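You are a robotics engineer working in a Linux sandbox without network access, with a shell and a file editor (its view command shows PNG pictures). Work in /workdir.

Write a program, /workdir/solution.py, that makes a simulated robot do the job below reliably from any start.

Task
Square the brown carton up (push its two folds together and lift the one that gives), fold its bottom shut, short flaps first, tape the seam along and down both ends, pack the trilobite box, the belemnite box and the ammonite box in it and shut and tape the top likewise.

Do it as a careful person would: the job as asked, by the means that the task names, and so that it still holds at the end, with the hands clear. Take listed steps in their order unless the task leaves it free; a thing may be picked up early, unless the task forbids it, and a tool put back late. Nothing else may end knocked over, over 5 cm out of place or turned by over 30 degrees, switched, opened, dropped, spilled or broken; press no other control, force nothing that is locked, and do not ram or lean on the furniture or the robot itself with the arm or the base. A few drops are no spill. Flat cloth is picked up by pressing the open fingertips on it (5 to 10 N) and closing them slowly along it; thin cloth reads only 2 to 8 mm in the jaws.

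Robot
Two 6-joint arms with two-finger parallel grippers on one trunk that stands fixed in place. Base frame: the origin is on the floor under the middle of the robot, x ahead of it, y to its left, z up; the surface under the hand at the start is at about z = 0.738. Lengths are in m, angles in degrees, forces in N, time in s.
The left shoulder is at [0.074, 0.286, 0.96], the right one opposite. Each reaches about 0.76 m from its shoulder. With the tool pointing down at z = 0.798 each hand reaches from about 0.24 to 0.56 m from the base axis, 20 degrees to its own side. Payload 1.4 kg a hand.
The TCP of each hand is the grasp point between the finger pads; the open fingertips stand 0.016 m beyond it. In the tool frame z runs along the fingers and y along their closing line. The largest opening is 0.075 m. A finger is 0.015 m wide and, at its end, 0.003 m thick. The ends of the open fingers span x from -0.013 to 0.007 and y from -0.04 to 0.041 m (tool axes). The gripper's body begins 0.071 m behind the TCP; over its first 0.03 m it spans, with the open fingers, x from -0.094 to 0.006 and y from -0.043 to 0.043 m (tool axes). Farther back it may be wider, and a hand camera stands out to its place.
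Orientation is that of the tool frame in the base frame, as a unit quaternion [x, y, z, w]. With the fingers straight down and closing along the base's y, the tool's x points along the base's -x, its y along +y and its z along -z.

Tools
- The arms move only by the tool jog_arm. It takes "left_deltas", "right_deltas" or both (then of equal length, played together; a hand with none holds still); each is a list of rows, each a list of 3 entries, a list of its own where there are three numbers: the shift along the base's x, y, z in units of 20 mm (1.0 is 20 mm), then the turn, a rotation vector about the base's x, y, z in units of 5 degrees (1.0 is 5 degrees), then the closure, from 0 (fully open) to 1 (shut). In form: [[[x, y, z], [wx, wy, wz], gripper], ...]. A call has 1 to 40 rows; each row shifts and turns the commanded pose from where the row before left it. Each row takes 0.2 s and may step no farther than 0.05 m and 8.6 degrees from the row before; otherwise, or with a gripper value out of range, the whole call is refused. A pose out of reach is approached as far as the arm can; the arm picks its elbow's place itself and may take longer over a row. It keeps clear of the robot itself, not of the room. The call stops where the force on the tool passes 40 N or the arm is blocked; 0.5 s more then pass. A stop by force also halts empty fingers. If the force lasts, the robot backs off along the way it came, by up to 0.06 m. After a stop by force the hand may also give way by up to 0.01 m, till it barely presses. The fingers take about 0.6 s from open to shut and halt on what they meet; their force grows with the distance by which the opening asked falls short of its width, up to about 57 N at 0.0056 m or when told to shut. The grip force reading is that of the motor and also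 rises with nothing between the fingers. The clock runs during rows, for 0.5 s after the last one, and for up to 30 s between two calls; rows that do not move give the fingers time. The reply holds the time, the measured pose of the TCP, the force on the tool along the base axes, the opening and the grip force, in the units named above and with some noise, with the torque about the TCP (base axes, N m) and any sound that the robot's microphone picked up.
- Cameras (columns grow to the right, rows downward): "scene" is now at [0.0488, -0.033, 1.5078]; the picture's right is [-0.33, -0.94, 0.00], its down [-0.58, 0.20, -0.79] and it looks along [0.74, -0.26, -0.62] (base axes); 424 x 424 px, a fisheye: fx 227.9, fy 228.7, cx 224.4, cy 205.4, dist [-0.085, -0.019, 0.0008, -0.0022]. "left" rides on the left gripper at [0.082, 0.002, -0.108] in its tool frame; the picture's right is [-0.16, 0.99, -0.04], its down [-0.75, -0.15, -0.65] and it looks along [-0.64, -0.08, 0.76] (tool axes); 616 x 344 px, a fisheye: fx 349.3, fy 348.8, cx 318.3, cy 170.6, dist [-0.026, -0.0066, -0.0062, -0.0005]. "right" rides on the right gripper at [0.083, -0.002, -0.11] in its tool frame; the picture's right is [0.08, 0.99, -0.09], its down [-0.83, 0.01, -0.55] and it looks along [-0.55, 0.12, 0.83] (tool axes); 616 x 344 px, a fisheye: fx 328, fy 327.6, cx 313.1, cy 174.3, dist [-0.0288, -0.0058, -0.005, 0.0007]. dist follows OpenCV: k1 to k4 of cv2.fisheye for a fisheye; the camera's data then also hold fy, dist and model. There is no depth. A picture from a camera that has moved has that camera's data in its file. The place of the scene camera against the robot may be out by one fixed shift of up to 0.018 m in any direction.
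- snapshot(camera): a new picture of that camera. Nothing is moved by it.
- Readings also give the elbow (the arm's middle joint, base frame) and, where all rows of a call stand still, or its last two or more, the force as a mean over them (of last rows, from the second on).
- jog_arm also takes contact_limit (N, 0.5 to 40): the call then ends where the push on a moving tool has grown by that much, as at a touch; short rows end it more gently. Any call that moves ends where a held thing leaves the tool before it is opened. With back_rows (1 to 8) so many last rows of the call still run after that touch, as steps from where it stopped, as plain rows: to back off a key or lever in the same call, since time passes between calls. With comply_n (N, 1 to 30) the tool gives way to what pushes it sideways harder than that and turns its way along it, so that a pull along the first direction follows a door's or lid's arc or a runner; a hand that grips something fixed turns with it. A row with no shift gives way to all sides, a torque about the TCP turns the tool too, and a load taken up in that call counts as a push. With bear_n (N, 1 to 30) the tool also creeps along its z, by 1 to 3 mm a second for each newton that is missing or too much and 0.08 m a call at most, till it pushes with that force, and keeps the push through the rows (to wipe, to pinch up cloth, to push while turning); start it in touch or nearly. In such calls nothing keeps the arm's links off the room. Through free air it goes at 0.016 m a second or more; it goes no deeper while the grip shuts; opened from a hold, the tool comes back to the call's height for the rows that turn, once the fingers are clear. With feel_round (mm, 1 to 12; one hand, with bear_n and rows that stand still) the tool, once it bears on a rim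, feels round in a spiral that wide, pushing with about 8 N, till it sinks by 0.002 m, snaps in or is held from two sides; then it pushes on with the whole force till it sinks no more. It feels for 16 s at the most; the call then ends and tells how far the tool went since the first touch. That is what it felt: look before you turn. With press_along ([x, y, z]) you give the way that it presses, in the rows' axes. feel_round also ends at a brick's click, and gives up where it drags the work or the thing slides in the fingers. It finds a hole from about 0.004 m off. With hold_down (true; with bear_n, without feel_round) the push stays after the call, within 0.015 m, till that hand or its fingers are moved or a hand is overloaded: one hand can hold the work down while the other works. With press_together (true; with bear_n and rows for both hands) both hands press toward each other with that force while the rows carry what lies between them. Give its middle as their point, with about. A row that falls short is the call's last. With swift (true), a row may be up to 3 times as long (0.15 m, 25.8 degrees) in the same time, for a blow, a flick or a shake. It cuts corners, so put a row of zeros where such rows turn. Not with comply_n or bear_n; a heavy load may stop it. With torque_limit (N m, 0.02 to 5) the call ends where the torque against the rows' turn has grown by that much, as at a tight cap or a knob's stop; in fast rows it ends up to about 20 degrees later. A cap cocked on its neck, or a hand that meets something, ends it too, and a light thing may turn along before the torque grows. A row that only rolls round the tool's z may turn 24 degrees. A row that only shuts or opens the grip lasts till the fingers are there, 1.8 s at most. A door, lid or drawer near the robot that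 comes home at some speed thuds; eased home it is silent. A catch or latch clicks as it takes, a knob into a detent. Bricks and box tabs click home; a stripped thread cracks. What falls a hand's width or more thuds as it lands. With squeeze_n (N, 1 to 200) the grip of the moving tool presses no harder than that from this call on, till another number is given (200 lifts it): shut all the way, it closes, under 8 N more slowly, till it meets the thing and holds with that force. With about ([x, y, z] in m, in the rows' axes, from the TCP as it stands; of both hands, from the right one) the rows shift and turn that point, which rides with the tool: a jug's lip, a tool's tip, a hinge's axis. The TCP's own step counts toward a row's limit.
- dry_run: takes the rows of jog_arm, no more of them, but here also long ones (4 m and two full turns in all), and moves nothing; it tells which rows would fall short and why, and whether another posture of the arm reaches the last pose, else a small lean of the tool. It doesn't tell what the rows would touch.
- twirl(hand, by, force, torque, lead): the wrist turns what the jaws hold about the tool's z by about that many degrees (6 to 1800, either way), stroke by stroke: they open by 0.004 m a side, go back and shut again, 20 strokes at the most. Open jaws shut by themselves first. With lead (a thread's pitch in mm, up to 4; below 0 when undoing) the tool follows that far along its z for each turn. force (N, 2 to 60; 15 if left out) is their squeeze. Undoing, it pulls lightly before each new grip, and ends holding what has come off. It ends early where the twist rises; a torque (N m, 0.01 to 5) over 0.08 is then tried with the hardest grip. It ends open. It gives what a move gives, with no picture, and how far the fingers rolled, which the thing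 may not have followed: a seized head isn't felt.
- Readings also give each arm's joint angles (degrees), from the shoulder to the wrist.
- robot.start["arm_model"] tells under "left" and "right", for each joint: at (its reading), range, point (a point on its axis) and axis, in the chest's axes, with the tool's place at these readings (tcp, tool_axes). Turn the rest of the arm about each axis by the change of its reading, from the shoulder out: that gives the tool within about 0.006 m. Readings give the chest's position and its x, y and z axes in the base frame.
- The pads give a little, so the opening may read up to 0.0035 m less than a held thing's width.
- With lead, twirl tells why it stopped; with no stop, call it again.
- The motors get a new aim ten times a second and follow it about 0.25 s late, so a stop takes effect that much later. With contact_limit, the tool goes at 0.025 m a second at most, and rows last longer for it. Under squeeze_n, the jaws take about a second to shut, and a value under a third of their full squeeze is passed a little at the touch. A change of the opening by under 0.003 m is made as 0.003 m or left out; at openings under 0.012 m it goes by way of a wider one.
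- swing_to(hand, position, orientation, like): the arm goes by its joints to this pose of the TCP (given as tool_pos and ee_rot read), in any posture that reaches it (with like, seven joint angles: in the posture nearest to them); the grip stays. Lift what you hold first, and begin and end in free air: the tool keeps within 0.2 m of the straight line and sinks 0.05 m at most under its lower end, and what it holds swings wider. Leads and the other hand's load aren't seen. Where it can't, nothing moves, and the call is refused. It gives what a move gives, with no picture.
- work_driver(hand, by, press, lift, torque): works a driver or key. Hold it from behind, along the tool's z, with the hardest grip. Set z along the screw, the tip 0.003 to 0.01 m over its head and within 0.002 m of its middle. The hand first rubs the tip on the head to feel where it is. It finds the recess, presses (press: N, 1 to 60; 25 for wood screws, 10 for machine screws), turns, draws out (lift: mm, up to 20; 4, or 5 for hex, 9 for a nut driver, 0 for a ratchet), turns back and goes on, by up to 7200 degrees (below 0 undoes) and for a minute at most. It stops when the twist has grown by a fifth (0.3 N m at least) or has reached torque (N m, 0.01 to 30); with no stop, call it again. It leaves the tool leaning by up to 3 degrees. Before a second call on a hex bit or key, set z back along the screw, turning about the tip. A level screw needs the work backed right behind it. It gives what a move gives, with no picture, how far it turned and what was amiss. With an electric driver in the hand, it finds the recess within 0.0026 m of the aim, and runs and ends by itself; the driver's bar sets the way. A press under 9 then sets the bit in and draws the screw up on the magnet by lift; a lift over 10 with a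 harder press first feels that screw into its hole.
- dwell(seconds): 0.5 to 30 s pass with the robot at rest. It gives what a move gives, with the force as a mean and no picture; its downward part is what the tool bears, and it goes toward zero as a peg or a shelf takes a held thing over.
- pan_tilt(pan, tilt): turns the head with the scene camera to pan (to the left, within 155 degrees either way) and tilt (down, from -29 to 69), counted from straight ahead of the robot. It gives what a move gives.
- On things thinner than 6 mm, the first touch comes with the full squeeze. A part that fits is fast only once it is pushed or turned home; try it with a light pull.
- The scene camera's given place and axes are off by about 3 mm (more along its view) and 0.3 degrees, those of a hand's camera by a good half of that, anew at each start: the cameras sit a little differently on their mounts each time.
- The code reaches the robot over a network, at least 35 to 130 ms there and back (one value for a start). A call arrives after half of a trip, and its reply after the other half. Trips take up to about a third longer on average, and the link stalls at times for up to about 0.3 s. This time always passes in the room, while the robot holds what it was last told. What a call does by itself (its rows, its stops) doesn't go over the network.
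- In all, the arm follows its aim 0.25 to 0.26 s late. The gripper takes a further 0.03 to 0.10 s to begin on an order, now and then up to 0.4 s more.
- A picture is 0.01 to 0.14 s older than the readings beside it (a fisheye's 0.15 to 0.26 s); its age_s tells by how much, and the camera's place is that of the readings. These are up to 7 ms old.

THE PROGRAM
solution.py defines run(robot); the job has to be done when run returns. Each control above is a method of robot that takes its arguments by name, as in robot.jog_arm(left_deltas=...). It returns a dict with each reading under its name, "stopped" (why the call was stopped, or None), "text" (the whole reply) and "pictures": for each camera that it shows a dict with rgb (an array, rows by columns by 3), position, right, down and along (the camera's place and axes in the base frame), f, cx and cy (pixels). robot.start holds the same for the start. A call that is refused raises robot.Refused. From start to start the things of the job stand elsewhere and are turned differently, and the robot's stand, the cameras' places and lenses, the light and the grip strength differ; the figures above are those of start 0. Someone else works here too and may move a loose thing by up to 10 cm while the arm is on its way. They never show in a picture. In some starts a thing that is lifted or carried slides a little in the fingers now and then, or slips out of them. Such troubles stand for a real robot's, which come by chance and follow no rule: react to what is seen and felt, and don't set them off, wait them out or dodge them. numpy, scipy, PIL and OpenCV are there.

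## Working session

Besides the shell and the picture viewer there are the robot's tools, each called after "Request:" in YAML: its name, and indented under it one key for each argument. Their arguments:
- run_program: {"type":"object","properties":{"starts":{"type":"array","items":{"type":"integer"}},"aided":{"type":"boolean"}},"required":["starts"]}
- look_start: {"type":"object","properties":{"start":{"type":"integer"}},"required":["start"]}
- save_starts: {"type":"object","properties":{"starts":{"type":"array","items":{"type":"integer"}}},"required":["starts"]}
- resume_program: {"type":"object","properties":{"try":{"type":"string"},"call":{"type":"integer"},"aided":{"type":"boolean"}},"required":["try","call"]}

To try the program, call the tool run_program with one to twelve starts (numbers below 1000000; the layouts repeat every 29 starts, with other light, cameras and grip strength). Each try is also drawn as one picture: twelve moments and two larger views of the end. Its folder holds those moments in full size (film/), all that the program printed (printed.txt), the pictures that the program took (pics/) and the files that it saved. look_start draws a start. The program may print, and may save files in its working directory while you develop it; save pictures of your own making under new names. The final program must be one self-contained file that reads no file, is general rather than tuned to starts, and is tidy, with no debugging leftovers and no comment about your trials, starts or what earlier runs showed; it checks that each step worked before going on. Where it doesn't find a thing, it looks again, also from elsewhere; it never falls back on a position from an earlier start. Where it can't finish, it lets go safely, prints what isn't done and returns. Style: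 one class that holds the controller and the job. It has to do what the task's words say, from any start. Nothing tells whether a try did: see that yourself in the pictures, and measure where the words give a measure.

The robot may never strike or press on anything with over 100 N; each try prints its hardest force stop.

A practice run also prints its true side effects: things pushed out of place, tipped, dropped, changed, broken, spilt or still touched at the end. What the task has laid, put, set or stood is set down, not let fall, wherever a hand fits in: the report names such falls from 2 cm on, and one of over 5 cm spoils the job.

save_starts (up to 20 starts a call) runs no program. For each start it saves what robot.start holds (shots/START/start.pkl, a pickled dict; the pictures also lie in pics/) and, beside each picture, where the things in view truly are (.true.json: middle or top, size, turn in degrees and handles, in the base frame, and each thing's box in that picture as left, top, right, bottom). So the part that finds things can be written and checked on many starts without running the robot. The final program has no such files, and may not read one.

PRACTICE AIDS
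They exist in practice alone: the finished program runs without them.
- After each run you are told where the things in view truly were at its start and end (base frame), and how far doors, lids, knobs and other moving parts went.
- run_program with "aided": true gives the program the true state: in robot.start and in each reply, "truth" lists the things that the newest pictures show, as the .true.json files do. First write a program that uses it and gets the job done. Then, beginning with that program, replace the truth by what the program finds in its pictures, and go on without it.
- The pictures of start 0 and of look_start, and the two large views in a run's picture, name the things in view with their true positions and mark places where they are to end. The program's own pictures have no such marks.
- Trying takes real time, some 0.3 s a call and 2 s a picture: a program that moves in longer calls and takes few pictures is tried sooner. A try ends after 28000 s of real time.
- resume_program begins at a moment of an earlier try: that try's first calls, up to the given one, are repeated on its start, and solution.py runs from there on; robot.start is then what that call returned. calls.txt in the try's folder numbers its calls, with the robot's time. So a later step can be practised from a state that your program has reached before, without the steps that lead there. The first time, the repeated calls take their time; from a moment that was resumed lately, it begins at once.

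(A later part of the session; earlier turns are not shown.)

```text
truly, at the start (base frame, m): brown carton middle [0.478, -0.094, 0.733], turned -100.0 degrees; trilobite box middle [0.365, 0.268, 0.758], turned -177.0 degrees; brown carton inside top [0.439, -0.087, 0.805], turned -100.0 degrees; belemnite box middle [0.361, 0.184, 0.758], turned -160.0 degrees; ammonite box middle [0.376, 0.111, 0.758], turned 24.0 degrees; loan board middle [0.369, 0.174, 0.737], turned -174.0 degrees; brown carton front bottom flap middle [0.398, -0.08, 0.733], turned to 0.0 degrees (shut 90.0, open 0.0); brown carton left bottom flap middle [0.407, -0.051, 0.739], turned to 0.0 degrees (shut 90.0, open 0.0); brown carton back bottom flap middle [0.374, -0.218, 0.742], turned to 0.0 degrees (shut 90.0, open 0.0); brown carton left wall middle [0.483, -0.064, 0.739], turned to 2.0 degrees (shut 90.0, open 0.0); brown carton back wall middle [0.454, -0.232, 0.742], turned to 178.0 degrees (shut 90.0, open 0.0); brown carton left top flap middle [0.559, -0.077, 0.739], turned to 0.0 degrees (shut 90.0, open 0.0); brown carton front top flap middle [0.558, -0.108, 0.733], turned to 0.0 degrees (shut 90.0, open 0.0); brown carton back top flap middle [0.534, -0.246, 0.742], turned to 0.0 degrees (shut 90.0, open 0.0); red tape gun middle [0.422, -0.466, 0.76], turned -24.0 degrees
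truly, at the end (base frame, m): brown carton middle [0.531, -0.192, 0.779], turned -88.0 degrees; ammonite box middle [0.478, -0.199, 0.754], turned -178.0 degrees; red tape gun middle [0.428, -0.467, 0.76], turned -24.0 degrees; brown carton right top flap middle [0.46, -0.262, 0.82], turned to 90.0 degrees (shut 90.0, open 0.0); brown carton right wall middle [0.462, -0.298, 0.779], turned to 88.4 degrees (shut 90.0, open 0.0); brown carton back top flap middle [0.423, -0.199, 0.824], turned to 90.3 degrees (shut 90.0, open 0.0); brown carton back wall middle [0.387, -0.2, 0.779], turned to 91.6 degrees (shut 90.0, open 0.0); brown carton right bottom flap middle [0.46, -0.262, 0.737], turned to 89.7 degrees (shut 90.0, open 0.0); brown carton front top flap middle [0.495, -0.193, 0.824], turned to 90.3 degrees (shut 90.0, open 0.0); loan board middle [0.369, 0.174, 0.737], turned -174.0 degrees; brown carton back bottom flap middle [0.423, -0.199, 0.733], turned to 90.0 degrees (shut 90.0, open 0.0); brown carton left top flap middle [0.458, -0.13, 0.82], turned to 90.0 degrees (shut 90.0, open 0.0); brown carton front bottom flap middle [0.495, -0.193, 0.733], turned to 90.0 degrees (shut 90.0, open 0.0)
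truly, parts that move: brown carton front bottom flap turns from 90 (shut) to 0 (open) degrees: 0 at the start, 0 to 90.4 on the way, 90 at the end; brown carton left bottom flap turns from 90 (shut) to 0 (open) degrees: 0 at the start, 0 to 109.2 on the way, 89.7 at the end; brown carton back bottom flap turns from 90 (shut) to 0 (open) degrees: 0 at the start, -3.9 to 90.4 on the way, 90 at the end; brown carton left wall turns from 90 (shut) to 0 (open) degrees: 2 at the start, 2 to 135 on the way, 88.4 at the end; brown carton back wall turns from 90 (shut) to 0 (open) degrees: 178 at the start, 45 to 178 on the way, 91.6 at the end; brown carton left top flap turns from 90 (shut) to 0 (open) degrees: 0 at the start, 0 to 111 on the way, 90 at the end; brown carton front top flap turns from 90 (shut) to 0 (open) degrees: 0 at the start, -2.8 to 90.4 on the way, 90.3 at the end; brown carton back top flap turns from 90 (shut) to 0 (open) degrees: 0 at the start, -6.1 to 90.4 on the way, 90.3 at the end

start 500004: the program ran to its end; ended at 1029 s after 556 calls; force stops 0; side effects: none; picture: runs/112_start500004/film.png
truly, at the start (base frame, m): brown carton middle [0.465, -0.236, 0.74], turned -115.0 degrees; trilobite box middle [0.422, -0.025, 0.763], turned 166.0 degrees; brown carton inside top [0.429, -0.219, 0.812], turned -115.0 degrees; belemnite box middle [0.59, -0.066, 0.763], turned -103.0 degrees; ammonite box middle [0.508, -0.037, 0.763], turned -103.0 degrees; brown carton back bottom flap middle [0.333, -0.329, 0.749], turned to 0.0 degrees (shut 90.0, open 0.0); brown carton front bottom flap middle [0.391, -0.202, 0.74], turned to 0.0 degrees (shut 90.0, open 0.0); brown carton left bottom flap middle [0.407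, -0.176, 0.747], turned to 0.0 degrees (shut 90.0, open 0.0); brown carton right bottom flap middle [0.324, -0.358, 0.743], turned to -0.0 degrees (shut 90.0, open 0.0); brown carton back wall middle [0.407, -0.363, 0.749], turned to 178.0 degrees (shut 90.0, open 0.0); brown carton left wall middle [0.478, -0.208, 0.747], turned to 2.0 degrees (shut 90.0, open 0.0); brown carton back top flap middle [0.481, -0.397, 0.749], turned to 0.0 degrees (shut 90.0, open 0.0); brown carton front top flap middle [0.539, -0.269, 0.74], turned to 0.0 degrees (shut 90.0, open 0.0); brown carton left top flap middle [0.548, -0.24, 0.747], turned to 0.0 degrees (shut 90.0, open 0.0); loan board middle [0.501, -0.047, 0.745], turned 75.0 degrees
truly, at the end (base frame, m): brown carton middle [0.531, -0.242, 0.786], turned -84.0 degrees; ammonite box middle [0.473, -0.248, 0.759], turned -172.0 degrees; brown carton right top flap middle [0.465, -0.318, 0.828], turned to 90.0 degrees (shut 90.0, open 0.0); brown carton back top flap middle [0.424, -0.259, 0.831], turned to 90.3 degrees (shut 90.0, open 0.0); brown carton right wall middle [0.47, -0.353, 0.786], turned to 87.2 degrees (shut 90.0, open 0.0); brown carton back wall middle [0.389, -0.262, 0.786], turned to 92.8 degrees (shut 90.0, open 0.0); brown carton front top flap middle [0.496, -0.245, 0.831], turned to 90.3 degrees (shut 90.0, open 0.0); brown carton left top flap middle [0.455, -0.186, 0.828], turned to 90.0 degrees (shut 90.0, open 0.0); red tape gun middle [0.456, -0.678, 0.768], turned -5.0 degrees; brown carton left wall middle [0.45, -0.151, 0.786], turned to 87.2 degrees (shut 90.0, open 0.0)
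truly, parts that move: brown carton back bottom flap turns from 90 (shut) to 0 (open) degrees: 0 at the start, -8.6 to 90.4 on the way, 90 at the end; brown carton front bottom flap turns from 90 (shut) to 0 (open) degrees: 0 at the start, -1.1 to 90.4 on the way, 90 at the end; brown carton left bottom flap turns from 90 (shut) to 0 (open) degrees: 0 at the start, 0 to 107.5 on the way, 89.7 at the end; brown carton right bottom flap turns from 90 (shut) to 0 (open) degrees: -0 at the start, -0 to 119.5 on the way, 89.7 at the end; brown carton back wall turns from 90 (shut) to 0 (open) degrees: 178 at the start, 45 to 178 on the way, 92.8 at the end; brown carton left wall turns from 90 (shut) to 0 (open) degrees: 2 at the start, 2 to 135 on the way, 87.2 at the end; brown carton back top flap turns from 90 (shut) to 0 (open) degrees: 0 at the start, -5.3 to 90.4 on the way, 90.3 at the end; brown carton front top flap turns from 90 (shut) to 0 (open) degrees: 0 at the start, -2.2 to 90.3 on the way, 90.3 at the end

start 500005: the program ran to its end; ended at 950 s after 519 calls; force stops 0; side effects: none; picture: runs/112_start500005/film.png
truly, at the start (base frame, m): brown carton middle [0.285, -0.112, 0.735], turned -88.0 degrees; trilobite box middle [0.354, 0.083, 0.76], turned 94.0 degrees; brown carton inside top [0.245, -0.113, 0.807], turned -88.0 degrees; belemnite box middle [0.424, 0.095, 0.76], turned 78.0 degrees; ammonite box middle [0.285, 0.062, 0.76], turned -94.0 degrees; brown carton back top flap middle [0.372, -0.248, 0.744], turned to 0.0 degrees (shut 90.0, open 0.0); loan board middle [0.348, 0.08, 0.739], turned 97.0 degrees; brown carton back wall middle [0.29, -0.252, 0.744], turned to 178.0 degrees (shut 90.0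, open 0.0); brown carton front top flap middle [0.366, -0.109, 0.735], turned to 0.0 degrees (shut 90.0, open 0.0); brown carton left top flap middle [0.361, -0.079, 0.741], turned to 0.0 degrees (shut 90.0, open 0.0); brown carton left wall middle [0.284, -0.082, 0.741], turned to 2.0 degrees (shut 90.0, open 0.0); brown carton back bottom flap middle [0.209, -0.255, 0.744], turned to 0.0 degrees (shut 90.0, open 0.0); brown carton front bottom flap middle [0.204, -0.115, 0.735], turned to 0.0 degrees (shut 90.0, open 0.0); brown carton left bottom flap middle [0.206, -0.085, 0.741], turned to 0.0 degrees (shut 90.0, open 0.0); carton leaflet middle [0.61, -0.11, 0.866], turned -83.0 degrees; red tape gun middle [0.377, -0.512, 0.762], turned -8.0 degrees
truly, at the end (base frame, m): brown carton middle [0.468, -0.212, 0.781], turned -81.0 degrees; trilobite box middle [0.402, -0.165, 0.759], turned -171.0 degrees; brown carton inside top [0.397, -0.223, 0.741], turned -81.0 degrees; belemnite box middle [0.426, -0.289, 0.759], turned -171.0 degrees; ammonite box middle [0.415, -0.225, 0.755], turned 10.0 degrees; brown carton right top flap middle [0.407, -0.292, 0.822], turned to 90.0 degrees (shut 90.0, open 0.0); red tape gun middle [0.38, -0.514, 0.762], turned -6.0 degrees; brown carton right wall middle [0.414, -0.327, 0.781], turned to 87.2 degrees (shut 90.0, open 0.0); brown carton back top flap middle [0.363, -0.236, 0.826], turned to 90.3 degrees (shut 90.0, open 0.0); brown carton back wall middle [0.327, -0.241, 0.781], turned to 92.8 degrees (shut 90.0, open 0.0); brown carton front top flap middle [0.433, -0.218, 0.826], turned to 90.3 degrees (shut 90.0, open 0.0); brown carton back bottom flap middle [0.363, -0.236, 0.735], turned to 90.0 degrees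 (shut 90.0, open 0.0); brown carton left top flap middle [0.389, -0.161, 0.822], turned to 90.0 degrees (shut 90.0, open 0.0); brown carton front bottom flap middle [0.433, -0.218, 0.735], turned to 90.0 degrees (shut 90.0, open 0.0); brown carton left wall middle [0.381, -0.126, 0.781], turned to 87.2 degrees (shut 90.0, open 0.0); brown carton left bottom flap middle [0.389, -0.161, 0.739], turned to 89.7 degrees (shut 90.0, open 0.0)
truly, parts that move: brown carton back top flap turns from 90 (shut) to 0 (open) degrees: 0 at the start, -7.8 to 90.4 on the way, 90.3 at the end; brown carton back wall turns from 90 (shut) to 0 (open) degrees: 178 at the start, 45 to 178 on the way, 92.8 at the end; brown carton front top flap turns from 90 (shut) to 0 (open) degrees: 0 at the start, -2.4 to 90.4 on the way, 90.3 at the end; brown carton left top flap turns from 90 (shut) to 0 (open) degrees: 0 at the start, 0 to 105.8 on the way, 90 at the end; brown carton left wall turns from 90 (shut) to 0 (open) degrees: 2 at the start, 2 to 135 on the way, 87.2 at the end; brown carton back bottom flap turns from 90 (shut) to 0 (open) degrees: 0 at the start, -11.5 to 90.4 on the way, 90 at the end; brown carton front bottom flap turns from 90 (shut) to 0 (open) degrees: 0 at the start, -0.4 to 90.4 on the way, 90 at the end; brown carton left bottom flap turns from 90 (shut) to 0 (open) degrees: 0 at the start, 0 to 108.3 on the way, 89.7 at the end

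start 500006: the program ran to its end; ended at 967 s after 516 calls; force stops 0; side effects: none; picture: runs/112_start500006/film.png
truly, at the start (base frame, m): brown carton middle [0.4, -0.171, 0.749], turned -100.0 degrees; trilobite box middle [0.297, 0.035, 0.773], turned 91.0 degrees; brown carton inside top [0.361, -0.163, 0.821], turned -100.0 degrees; belemnite box middle [0.461, 0.043, 0.773], turned -99.0 degrees; ammonite box middle [0.377, 0.035, 0.773], turned 169.0 degrees; brown carton left bottom flap middle [0.329, -0.127, 0.755], turned to 0.0 degrees (shut 90.0, open 0.0); brown carton front bottom flap middle [0.32, -0.156, 0.749], turned to 0.0 degrees (shut 90.0, open 0.0); brown carton left wall middle [0.405, -0.141, 0.755], turned to 2.0 degrees (shut 90.0, open 0.0); loan board middle [0.377, 0.035, 0.753], turned 90.0 degrees; brown carton back bottom flap middle [0.295, -0.294, 0.758], turned to 0.0 degrees (shut 90.0, open 0.0); brown carton back wall middle [0.375, -0.308, 0.758], turned to 178.0 degrees (shut 90.0, open 0.0); brown carton left top flap middle [0.481, -0.155, 0.755], turned to 0.0 degrees (shut 90.0, open 0.0); brown carton front top flap middle [0.48, -0.185, 0.749], turned to 0.0 degrees (shut 90.0, open 0.0); brown carton back top flap middle [0.455, -0.323, 0.758], turned to 0.0 degrees (shut 90.0, open 0.0); carton leaflet middle [0.721, -0.25, 0.88], turned -82.0 degrees; red tape gun middle [0.407, -0.552, 0.776], turned -6.0 degrees
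truly, at the end (base frame, m): brown carton middle [0.527, -0.195, 0.795], turned -84.0 degrees; belemnite box middle [0.478, -0.264, 0.773], turned 2.0 degrees; ammonite box middle [0.47, -0.205, 0.769], turned 6.0 degrees; red tape gun middle [0.41, -0.553, 0.776], turned -6.0 degrees; brown carton right top flap middle [0.461, -0.272, 0.837], turned to 90.0 degrees (shut 90.0, open 0.0); brown carton right wall middle [0.467, -0.307, 0.795], turned to 87.3 degrees (shut 90.0, open 0.0); brown carton back top flap middle [0.42, -0.213, 0.84], turned to 90.3 degrees (shut 90.0, open 0.0); brown carton back wall middle [0.385, -0.216, 0.795], turned to 92.7 degrees (shut 90.0, open 0.0); brown carton front top flap middle [0.492, -0.199, 0.84], turned to 90.3 degrees (shut 90.0, open 0.0); brown carton back bottom flap middle [0.42, -0.213, 0.749], turned to 90.0 degrees (shut 90.0, open 0.0); brown carton left top flap middle [0.451, -0.14, 0.837], turned to 90.0 degrees (shut 90.0, open 0.0); brown carton left wall middle [0.445, -0.105, 0.795], turned to 87.3 degrees (shut 90.0, open 0.0)
truly, parts that move: brown carton left bottom flap turns from 90 (shut) to 0 (open) degrees: 0 at the start, 0 to 108.2 on the way, 89.7 at the end; brown carton front bottom flap turns from 90 (shut) to 0 (open) degrees: 0 at the start, -0.8 to 90.4 on the way, 90 at the end; brown carton left wall turns from 90 (shut) to 0 (open) degrees: 2 at the start, 2 to 135 on the way, 87.3 at the end; brown carton back bottom flap turns from 90 (shut) to 0 (open) degrees: 0 at the start, -6.3 to 90.4 on the way, 90 at the end; brown carton back wall turns from 90 (shut) to 0 (open) degrees: 178 at the start, 45 to 178 on the way, 92.7 at the end; brown carton left top flap turns from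 90 (shut) to 0 (open) degrees: 0 at the start, 0 to 109 on the way, 90 at the end; brown carton front top flap turns from 90 (shut) to 0 (open) degrees: 0 at the start, -2.2 to 90.4 on the way, 90.3 at the end; brown carton back top flap turns from 90 (shut) to 0 (open) degrees: 0 at the start, -10.9 to 90.4 on the way, 90.3 at the end

start 500007: the program ran to its end; ended at 987 s after 523 calls; force stops 0; side effects: none; picture: runs/112_start500007/film.png
truly, at the start (base frame, m): brown carton middle [0.45, 0.003, 0.751], turned 0.0 degrees; trilobite box middle [0.471, 0.222, 0.775], turned -5.0 degrees; brown carton inside top [0.451, -0.036, 0.823], turned 0.0 degrees; belemnite box middle [0.387, 0.216, 0.775], turned 88.0 degrees; ammonite box middle [0.561, 0.201, 0.775], turned 104.0 degrees; brown carton left bottom flap middle [0.421, -0.074, 0.758], turned to 0.0 degrees (shut 90.0, open 0.0); brown carton left wall middle [0.42, 0.003, 0.758], turned to 2.0 degrees (shut 90.0, open 0.0); brown carton front bottom flap middle [0.451, -0.078, 0.751], turned to 0.0 degrees (shut 90.0, open 0.0); loan board middle [0.473, 0.211, 0.755], turned -88.0 degrees; brown carton left top flap middle [0.42, 0.081, 0.758], turned to 0.0 degrees (shut 90.0, open 0.0); brown carton front top flap middle [0.45, 0.085, 0.751], turned to 0.0 degrees (shut 90.0, open 0.0); brown carton back bottom flap middle [0.591, -0.077, 0.76], turned to 0.0 degrees (shut 90.0, open 0.0); brown carton back wall middle [0.59, 0.005, 0.76], turned to 178.0 degrees (shut 90.0, open 0.0); brown carton back top flap middle [0.59, 0.086, 0.76], turned to 0.0 degrees (shut 90.0, open 0.0); red tape gun middle [0.474, -0.428, 0.779], turned -15.0 degrees
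truly, at the end (base frame, m): brown carton middle [0.541, -0.187, 0.797], turned -83.0 degrees; ammonite box middle [0.489, -0.198, 0.771], turned 8.0 degrees; red tape gun middle [0.471, -0.426, 0.779], turned -13.0 degrees; brown carton right top flap middle [0.477, -0.264, 0.839], turned to 90.0 degrees (shut 90.0, open 0.0); brown carton right wall middle [0.482, -0.299, 0.797], turned to 87.8 degrees (shut 90.0, open 0.0); brown carton back top flap middle [0.434, -0.205, 0.843], turned to 90.3 degrees (shut 90.0, open 0.0); brown carton back wall middle [0.399, -0.209, 0.797], turned to 92.2 degrees (shut 90.0, open 0.0); brown carton front top flap middle [0.506, -0.191, 0.843], turned to 90.3 degrees (shut 90.0, open 0.0); loan board middle [0.473, 0.211, 0.756], turned -88.0 degrees; brown carton left top flap middle [0.463, -0.132, 0.839], turned to 90.0 degrees (shut 90.0, open 0.0)
truly, parts that move: brown carton left bottom flap turns from 90 (shut) to 0 (open) degrees: 0 at the start, 0 to 110.4 on the way, 89.7 at the end; brown carton left wall turns from 90 (shut) to 0 (open) degrees: 2 at the start, 2 to 135 on the way, 87.8 at the end; brown carton front bottom flap turns from 90 (shut) to 0 (open) degrees: 0 at the start, 0 to 90.4 on the way, 90 at the end; brown carton left top flap turns from 90 (shut) to 0 (open) degrees: 0 at the start, 0 to 109.8 on the way, 90 at the end; brown carton front top flap turns from 90 (shut) to 0 (open) degrees: 0 at the start, -3.1 to 90.4 on the way, 90.3 at the end; brown carton back bottom flap turns from 90 (shut) to 0 (open) degrees: 0 at the start, -3.9 to 90.4 on the way, 90 at the end; brown carton back wall turns from 90 (shut) to 0 (open) degrees: 178 at the start, 45 to 178 on the way, 92.2 at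 the end; brown carton back top flap turns from 90 (shut) to 0 (open) degrees: 0 at the start, -0.2 to 90.4 on the way, 90.3 at the end

start 500008: the program ran to its end; ended at 948 s after 509 calls; force stops 0; side effects: none; picture: runs/112_start500008/film.png
truly, at the start (base frame, m): brown carton middle [0.356, -0.187, 0.747], turned -85.0 degrees; trilobite box middle [0.32, 0.047, 0.772], turned 100.0 degrees; brown carton inside top [0.316, -0.19, 0.819], turned -85.0 degrees; belemnite box middle [0.244, 0.003, 0.772], turned -57.0 degrees; ammonite box middle [0.406, 0.095, 0.772], turned -65.0 degrees; brown carton left wall middle [0.353, -0.157, 0.754], turned to 2.0 degrees (shut 90.0, open 0.0); loan board middle [0.32, 0.047, 0.751], turned 120.0 degrees; brown carton left bottom flap middle [0.276, -0.164, 0.754], turned to 0.0 degrees (shut 90.0, open 0.0); brown carton front bottom flap middle [0.275, -0.194, 0.747], turned to 0.0 degrees (shut 90.0, open 0.0); brown carton back wall middle [0.368, -0.326, 0.756], turned to 178.0 degrees (shut 90.0, open 0.0); brown carton left top flap middle [0.43, -0.15, 0.754], turned to 0.0 degrees (shut 90.0, open 0.0); brown carton back bottom flap middle [0.287, -0.333, 0.756], turned to 0.0 degrees (shut 90.0, open 0.0); brown carton front top flap middle [0.437, -0.18, 0.747], turned to 0.0 degrees (shut 90.0, open 0.0); brown carton back top flap middle [0.449, -0.319, 0.756], turned to 0.0 degrees (shut 90.0, open 0.0); carton leaflet middle [0.671, -0.286, 0.878], turned -82.0 degrees; red tape gun middle [0.333, -0.55, 0.774], turned 15.0 degrees
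truly, at the end (base frame, m): brown carton middle [0.345, -0.217, 0.793], turned 100.0 degrees; ammonite box middle [0.398, -0.209, 0.767], turned 12.0 degrees; brown carton left top flap middle [0.425, -0.268, 0.836], turned to 88.6 degrees (shut 90.0, open 0.0); brown carton front top flap middle [0.373, -0.213, 0.86], turned to 52.7 degrees (shut 90.0, open 0.0); brown carton left wall middle [0.433, -0.303, 0.793], turned to 87.6 degrees (shut 90.0, open 0.0); brown carton back top flap middle [0.458, -0.192, 0.86], turned to 52.8 degrees (shut 90.0, open 0.0); brown carton right top flap middle [0.405, -0.137, 0.836], turned to 88.6 degrees (shut 90.0, open 0.0); red tape gun middle [0.597, -0.547, 0.774], turned 114.0 degrees; brown carton back wall middle [0.486, -0.187, 0.793], turned to 92.4 degrees (shut 90.0, open 0.0); brown carton back bottom flap middle [0.45, -0.193, 0.747], turned to 90.0 degrees (shut 90.0, open 0.0); brown carton right wall middle [0.398, -0.102, 0.793], turned to 87.6 degrees (shut 90.0, open 0.0)
truly, parts that move: brown carton left wall turns from 90 (shut) to 0 (open) degrees: 2 at the start, 2 to 135 on the way, 87.6 at the end; brown carton left bottom flap turns from 90 (shut) to 0 (open) degrees: 0 at the start, 0 to 111 on the way, 89.7 at the end; brown carton front bottom flap turns from 90 (shut) to 0 (open) degrees: 0 at the start, 0 to 90.4 on the way, 90 at the end; brown carton back wall turns from 90 (shut) to 0 (open) degrees: 178 at the start, 45 to 178 on the way, 92.4 at the end; brown carton left top flap turns from 90 (shut) to 0 (open) degrees: 0 at the start, 0 to 110.6 on the way, 88.6 at the end; brown carton back bottom flap turns from 90 (shut) to 0 (open) degrees: 0 at the start, -5.2 to 90.4 on the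 way, 90 at the end; brown carton front top flap turns from 90 (shut) to 0 (open) degrees: 0 at the start, -4.5 to 90.3 on the way, 52.7 at the end; brown carton back top flap turns from 90 (shut) to 0 (open) degrees: 0 at the start, -7.9 to 90.3 on the way, 52.8 at the end
Stopped: the tape gun is out of reach. Not done: taping the top from one end, taping the top from the other end, putting the tape gun back.

start 500009: the program ran to its end; ended at 1023 s after 573 calls; force stops 0; side effects: none; picture: runs/112_start500009/film.png
truly, at the start (base frame, m): brown carton middle [0.386, -0.104, 0.735], turned -110.0 degrees; trilobite box middle [0.505, 0.149, 0.76], turned 149.0 degrees; brown carton inside top [0.348, -0.091, 0.807], turned -110.0 degrees; belemnite box middle [0.593, 0.187, 0.76], turned -56.0 degrees; ammonite box middle [0.415, 0.118, 0.76], turned -57.0 degrees; brown carton front bottom flap middle [0.309, -0.077, 0.735], turned to 0.0 degrees (shut 90.0, open 0.0); brown carton left bottom flap middle [0.323, -0.05, 0.741], turned to 0.0 degrees (shut 90.0, open 0.0); brown carton left wall middle [0.396, -0.076, 0.741], turned to 2.0 degrees (shut 90.0, open 0.0); brown carton back bottom flap middle [0.262, -0.209, 0.744], turned to 0.0 degrees (shut 90.0, open 0.0); brown carton back wall middle [0.339, -0.236, 0.744], turned to 178.0 degrees (shut 90.0, open 0.0); brown carton left top flap middle [0.469, -0.102, 0.741], turned to 0.0 degrees (shut 90.0, open 0.0); brown carton front top flap middle [0.462, -0.132, 0.735], turned to 0.0 degrees (shut 90.0, open 0.0); brown carton back top flap middle [0.415, -0.264, 0.744], turned to 0.0 degrees (shut 90.0, open 0.0); loan board middle [0.505, 0.149, 0.739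], turned 108.0 degrees
truly, at the end (base frame, m): brown carton middle [0.528, -0.185, 0.781], turned -84.0 degrees; ammonite box middle [0.473, -0.195, 0.756], turned 6.0 degrees; brown carton right top flap middle [0.463, -0.262, 0.822], turned to 90.0 degrees (shut 90.0, open 0.0); red tape gun middle [0.458, -0.522, 0.762], turned 9.0 degrees; brown carton right wall middle [0.468, -0.297, 0.781], turned to 87.4 degrees (shut 90.0, open 0.0); brown carton back top flap middle [0.421, -0.203, 0.826], turned to 90.3 degrees (shut 90.0, open 0.0); brown carton back wall middle [0.386, -0.207, 0.781], turned to 92.6 degrees (shut 90.0, open 0.0); brown carton front top flap middle [0.492, -0.189, 0.826], turned to 90.3 degrees (shut 90.0, open 0.0); brown carton left top flap middle [0.451, -0.13, 0.822], turned to 90.0 degrees (shut 90.0, open 0.0)
truly, parts that move: brown carton front bottom flap turns from 90 (shut) to 0 (open) degrees: 0 at the start, 0 to 90.4 on the way, 90 at the end; brown carton left bottom flap turns from 90 (shut) to 0 (open) degrees: 0 at the start, 0 to 109.5 on the way, 89.7 at the end; brown carton left wall turns from 90 (shut) to 0 (open) degrees: 2 at the start, 2 to 135 on the way, 87.4 at the end; brown carton back bottom flap turns from 90 (shut) to 0 (open) degrees: 0 at the start, -5.3 to 90.4 on the way, 90 at the end; brown carton back wall turns from 90 (shut) to 0 (open) degrees: 178 at the start, 45 to 178 on the way, 92.6 at the end; brown carton left top flap turns from 90 (shut) to 0 (open) degrees: 0 at the start, 0 to 111.2 on the way, 90 at the end; brown carton front top flap turns from 90 (shut) to 0 (open) degrees: 0 at the start, -4.1 to 90.4 on the way, 90.3 at the end; brown carton back top flap turns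 from 90 (shut) to 0 (open) degrees: 0 at the start, -0.5 to 90.4 on the way, 90.3 at the end

start 500010: the program ran to its end; ended at 997 s after 544 calls; force stops 0; side effects: none; picture: runs/112_start500010/film.png
truly, at the start (base frame, m): brown carton middle [0.41, -0.29, 0.751], turned -88.0 degrees; trilobite box middle [0.61, -0.058, 0.775], turned -110.0 degrees; brown carton inside top [0.371, -0.291, 0.823], turned -88.0 degrees; belemnite box middle [0.546, 0.08, 0.775], turned 1.0 degrees; ammonite box middle [0.577, 0.014, 0.775], turned -153.0 degrees; brown carton left bottom flap middle [0.332, -0.263, 0.757], turned to 0.0 degrees (shut 90.0, open 0.0); brown carton front bottom flap middle [0.329, -0.293, 0.751], turned to 0.0 degrees (shut 90.0, open 0.0); brown carton left wall middle [0.409, -0.26, 0.757], turned to 2.0 degrees (shut 90.0, open 0.0); brown carton back bottom flap middle [0.334, -0.433, 0.76], turned to 0.0 degrees (shut 90.0, open 0.0); brown carton back wall middle [0.415, -0.43, 0.76], turned to 178.0 degrees (shut 90.0, open 0.0); brown carton left top flap middle [0.487, -0.257, 0.757], turned to 0.0 degrees (shut 90.0, open 0.0); brown carton front top flap middle [0.492, -0.287, 0.751], turned to 0.0 degrees (shut 90.0, open 0.0); brown carton back top flap middle [0.497, -0.427, 0.76], turned to 0.0 degrees (shut 90.0, open 0.0); red tape gun middle [0.441, -0.618, 0.778], turned 3.0 degrees
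truly, at the end (base frame, m): brown carton middle [0.525, -0.19, 0.797], turned -82.0 degrees; ammonite box middle [0.467, -0.199, 0.77], turned 10.0 degrees; brown carton right top flap middle [0.463, -0.269, 0.838], turned to 90.0 degrees (shut 90.0, open 0.0); brown carton right wall middle [0.469, -0.304, 0.797], turned to 87.8 degrees (shut 90.0, open 0.0); brown carton back top flap middle [0.419, -0.211, 0.842], turned to 90.3 degrees (shut 90.0, open 0.0); brown carton back wall middle [0.384, -0.217, 0.797], turned to 92.2 degrees (shut 90.0, open 0.0); red tape gun middle [0.444, -0.619, 0.778], turned 2.0 degrees; brown carton front top flap middle [0.49, -0.196, 0.842], turned to 90.3 degrees (shut 90.0, open 0.0); brown carton left top flap middle [0.446, -0.138, 0.838], turned to 90.0 degrees (shut 90.0, open 0.0); brown carton left wall middle [0.439, -0.103, 0.797], turned to 87.8 degrees (shut 90.0, open 0.0)
truly, parts that move: brown carton left bottom flap turns from 90 (shut) to 0 (open) degrees: 0 at the start, 0 to 107.8 on the way, 89.7 at the end; brown carton front bottom flap turns from 90 (shut) to 0 (open) degrees: 0 at the start, 0 to 90.4 on the way, 90 at the end; brown carton left wall turns from 90 (shut) to 0 (open) degrees: 2 at the start, 2 to 135 on the way, 87.8 at the end; brown carton back bottom flap turns from 90 (shut) to 0 (open) degrees: 0 at the start, -8.7 to 90.4 on the way, 90 at the end; brown carton back wall turns from 90 (shut) to 0 (open) degrees: 178 at the start, 45 to 178 on the way, 92.2 at the end; brown carton left top flap turns from 90 (shut) to 0 (open) degrees: 0 at the start, 0 to 110.7 on the way, 90 at the end; brown carton front top flap turns from 90 (shut) to 0 (open) degrees: 0 at the start,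 -3.5 to 90.4 on the way, 90.3 at the end; brown carton back top flap turns from 90 (shut) to 0 (open) degrees: 0 at the start, -7 to 90.4 on the way, 90.3 at the end

start 500011: the program ran to its end; ended at 1040 s after 589 calls; force stops 0; side effects: none; picture: runs/112_start500011/film.png
truly, at the start (base frame, m): brown carton middle [0.497, -0.268, 0.749], turned -67.0 degrees; trilobite box middle [0.589, -0.002, 0.773], turned 7.0 degrees; brown carton inside top [0.461, -0.283, 0.821], turned -67.0 degrees; belemnite box middle [0.587, -0.079, 0.773], turned -4.0 degrees; ammonite box middle [0.586, 0.095, 0.773], turned 169.0 degrees; brown carton left bottom flap middle [0.414, -0.27, 0.756], turned to 0.0 degrees (shut 90.0, open 0.0); brown carton front bottom flap middle [0.423, -0.3, 0.749], turned to 0.0 degrees (shut 90.0, open 0.0); brown carton left wall middle [0.486, -0.24, 0.756], turned to 2.0 degrees (shut 90.0, open 0.0); brown carton back bottom flap middle [0.477, -0.428, 0.758], turned to 0.0 degrees (shut 90.0, open 0.0); brown carton left top flap middle [0.557, -0.21, 0.756], turned to 0.0 degrees (shut 90.0, open 0.0); brown carton front top flap middle [0.572, -0.236, 0.749], turned to 0.0 degrees (shut 90.0, open 0.0); brown carton back wall middle [0.552, -0.396, 0.758], turned to 178.0 degrees (shut 90.0, open 0.0); brown carton back top flap middle [0.627, -0.365, 0.758], turned to 0.0 degrees (shut 90.0, open 0.0)
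truly, at the end (base frame, m): brown carton middle [0.533, -0.237, 0.795], turned -82.0 degrees; ammonite box middle [0.479, -0.249, 0.768], turned 6.0 degrees; brown carton right top flap middle [0.47, -0.312, 0.837], turned to 90.0 degrees (shut 90.0, open 0.0); brown carton back top flap middle [0.426, -0.251, 0.841], turned to 90.3 degrees (shut 90.0, open 0.0); brown carton back wall middle [0.39, -0.256, 0.795], turned to 89.9 degrees (shut 90.0, open 0.0); brown carton right wall middle [0.475, -0.348, 0.795], turned to 90.1 degrees (shut 90.0, open 0.0); brown carton front top flap middle [0.497, -0.242, 0.841], turned to 90.3 degrees (shut 90.0, open 0.0); brown carton right bottom flap middle [0.47, -0.312, 0.753], turned to 89.7 degrees (shut 90.0, open 0.0); brown carton back bottom flap middle [0.426, -0.251, 0.749], turned to 90.0 degrees (shut 90.0, open 0.0); brown carton left top flap middle [0.452, -0.181, 0.837], turned to 90.0 degrees (shut 90.0, open 0.0); red tape gun middle [0.495, -0.643, 0.777], turned -10.0 degrees; brown carton left wall middle [0.448, -0.146, 0.795], turned to 90.1 degrees (shut 90.0, open 0.0)
truly, parts that move: brown carton left bottom flap turns from 90 (shut) to 0 (open) degrees: 0 at the start, 0 to 114 on the way, 89.7 at the end; brown carton front bottom flap turns from 90 (shut) to 0 (open) degrees: 0 at the start, 0 to 90.4 on the way, 90 at the end; brown carton left wall turns from 90 (shut) to 0 (open) degrees: 2 at the start, 2 to 135 on the way, 90.1 at the end; brown carton back bottom flap turns from 90 (shut) to 0 (open) degrees: 0 at the start, -6.9 to 90.4 on the way, 90 at the end; brown carton left top flap turns from 90 (shut) to 0 (open) degrees: 0 at the start, 0 to 112.7 on the way, 90 at the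 end; brown carton front top flap turns from 90 (shut) to 0 (open) degrees: 0 at the start, -2.7 to 90.4 on the way, 90.3 at the end; brown carton back wall turns from 90 (shut) to 0 (open) degrees: 178 at the start, 45 to 178 on the way, 89.9 at the end; brown carton back top flap turns from 90 (shut) to 0 (open) degrees: 0 at the start, -0.7 to 90.4 on the way, 90.3 at the end
```

```bash
cd /workdir && cmp solution.py /tmp/final_112.py && echo same; for d in runs/112_start*; do echo "$d calls=$(wc -l < $d/calls.txt) slips=$(grep -c 'left the tool' $d/calls.txt)"; done; head -c 1500 runs/112_start500008/calls.txt; echo; tail -n 40 runs/112_start500008/calls.txt | cut -c1-220
```

```text
same
runs/112_start500000 calls=646 slips=0
runs/112_start500001 calls=682 slips=0
runs/112_start500002 calls=531 slips=0
runs/112_start500003 calls=532 slips=0
runs/112_start500004 calls=556 slips=0
runs/112_start500005 calls=519 slips=0
runs/112_start500006 calls=516 slips=0
runs/112_start500007 calls=523 slips=0
runs/112_start500008 calls=509 slips=0
runs/112_start500009 calls=573 slips=0
runs/112_start500010 calls=544 slips=0
runs/112_start500011 calls=589 slips=0
1 4.8 s jog_arm
2 6.0 s pan_tilt
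3 6.0 s snapshot
4 12.5 s jog_arm
5 13.7 s dwell
6 13.7 s snapshot
7 16.1 s jog_arm
8 17.3 s dwell
9 17.3 s snapshot
10 22.4 s jog_arm
11 23.6 s dwell
12 23.6 s snapshot
13 26.4 s jog_arm
14 27.6 s dwell
15 27.6 s snapshot
16 33.1 s jog_arm
17 37.0 s jog_arm
18 38.1 s dwell
19 38.2 s snapshot
20 41.6 s jog_arm
21 42.8 s dwell
22 42.8 s snapshot
23 47.7 s jog_arm
24 48.8 s dwell
25 48.9 s snapshot
26 52.5 s jog_arm
27 53.7 s dwell
28 53.7 s snapshot
29 60.2 s jog_arm
30 68.0 s jog_arm
31 69.2 s dwell
32 69.2 s snapshot
33 70.5 s jog_arm
34 71.9 s jog_arm
35 72.7 s jog_arm
36 73.8 s jog_arm
37 75.4 s jog_arm
38 76.8 s jog_arm
39 78.3 s jog_arm
40 79.1 s jog_arm
41 80.2 s jog_arm
42 81.6 s jog_arm
43 82.6 s jog_arm
44 83.7 s dwell
45 83.8 s snapshot
46 90.3 s jog_arm
47 90.3 s snapshot
48 92.5 s jog_arm
49 95.8 s jog_arm
50 95.9 s snapshot
51 98.2 s jog_arm
52 98.2 s snapshot
53 99.9 s jog_arm
54 101.0 s jog_arm
55 102.3 s jog_arm
56 103.1 s jog_arm
57 103.8 s jog_arm
58 105.2 s jog_arm
59 109.2 s jog_arm
60 111.5 s jog_arm
61 112.5 s jog_arm
62 114.0 s jog_arm
63 118.3 s jog_arm
64 121.3 s jog_arm
65 122.1 s jog_arm
66 137.6 s dwell
67 140.2 s jog_arm
68 141.9 s jog_arm
69 142.0 s snapshot
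70 145.4 s jog_arm
71 152.4 s jog_arm
72 152.5 s snapshot
73 154.0 s jog_arm
74 156.6 s jog_arm
75 158.9 s jog_arm
76 165.1 s jog_arm
77 166.1 s jog_arm
78 167.4 s jog_arm
79 172.4 s jog_arm
80 172.5 s snapshot
81 174.2 s jog_arm
82 179.2 s jog_arm
83 179.2 s 
470 882.1 s jog_arm
471 883.2 s jog_arm
472 887.2 s jog_arm
473 887.3 s snapshot
474 892.3 s jog_arm
475 893.1 s jog_arm
476 894.0 s jog_arm
477 898.6 s jog_arm
478 899.4 s jog_arm
479 900.1 s jog_arm
480 901.1 s jog_arm
481 903.2 s jog_arm
482 903.3 s snapshot
483 904.4 s jog_arm
484 909.0 s jog_arm
485 909.0 s snapshot
486 911.2 s jog_arm
487 912.9 s jog_arm
488 915.3 s jog_arm
489 916.1 s jog_arm
490 917.0 s jog_arm
491 921.5 s jog_arm
492 922.3 s jog_arm
493 923.0 s jog_arm
494 924.0 s jog_arm
495 925.4 s jog_arm
496 925.4 s snapshot
497 926.5 s jog_arm
498 931.1 s jog_arm
499 931.2 s snapshot
500 933.3 s jog_arm
501 935.6 s jog_arm
502 938.0 s jog_arm
503 938.8 s jog_arm
504 939.8 s jog_arm
505 944.3 s jog_arm
506 945.1 s jog_arm
507 945.9 s jog_arm
508 946.8 s jog_arm
509 948.2 s jog_arm
```

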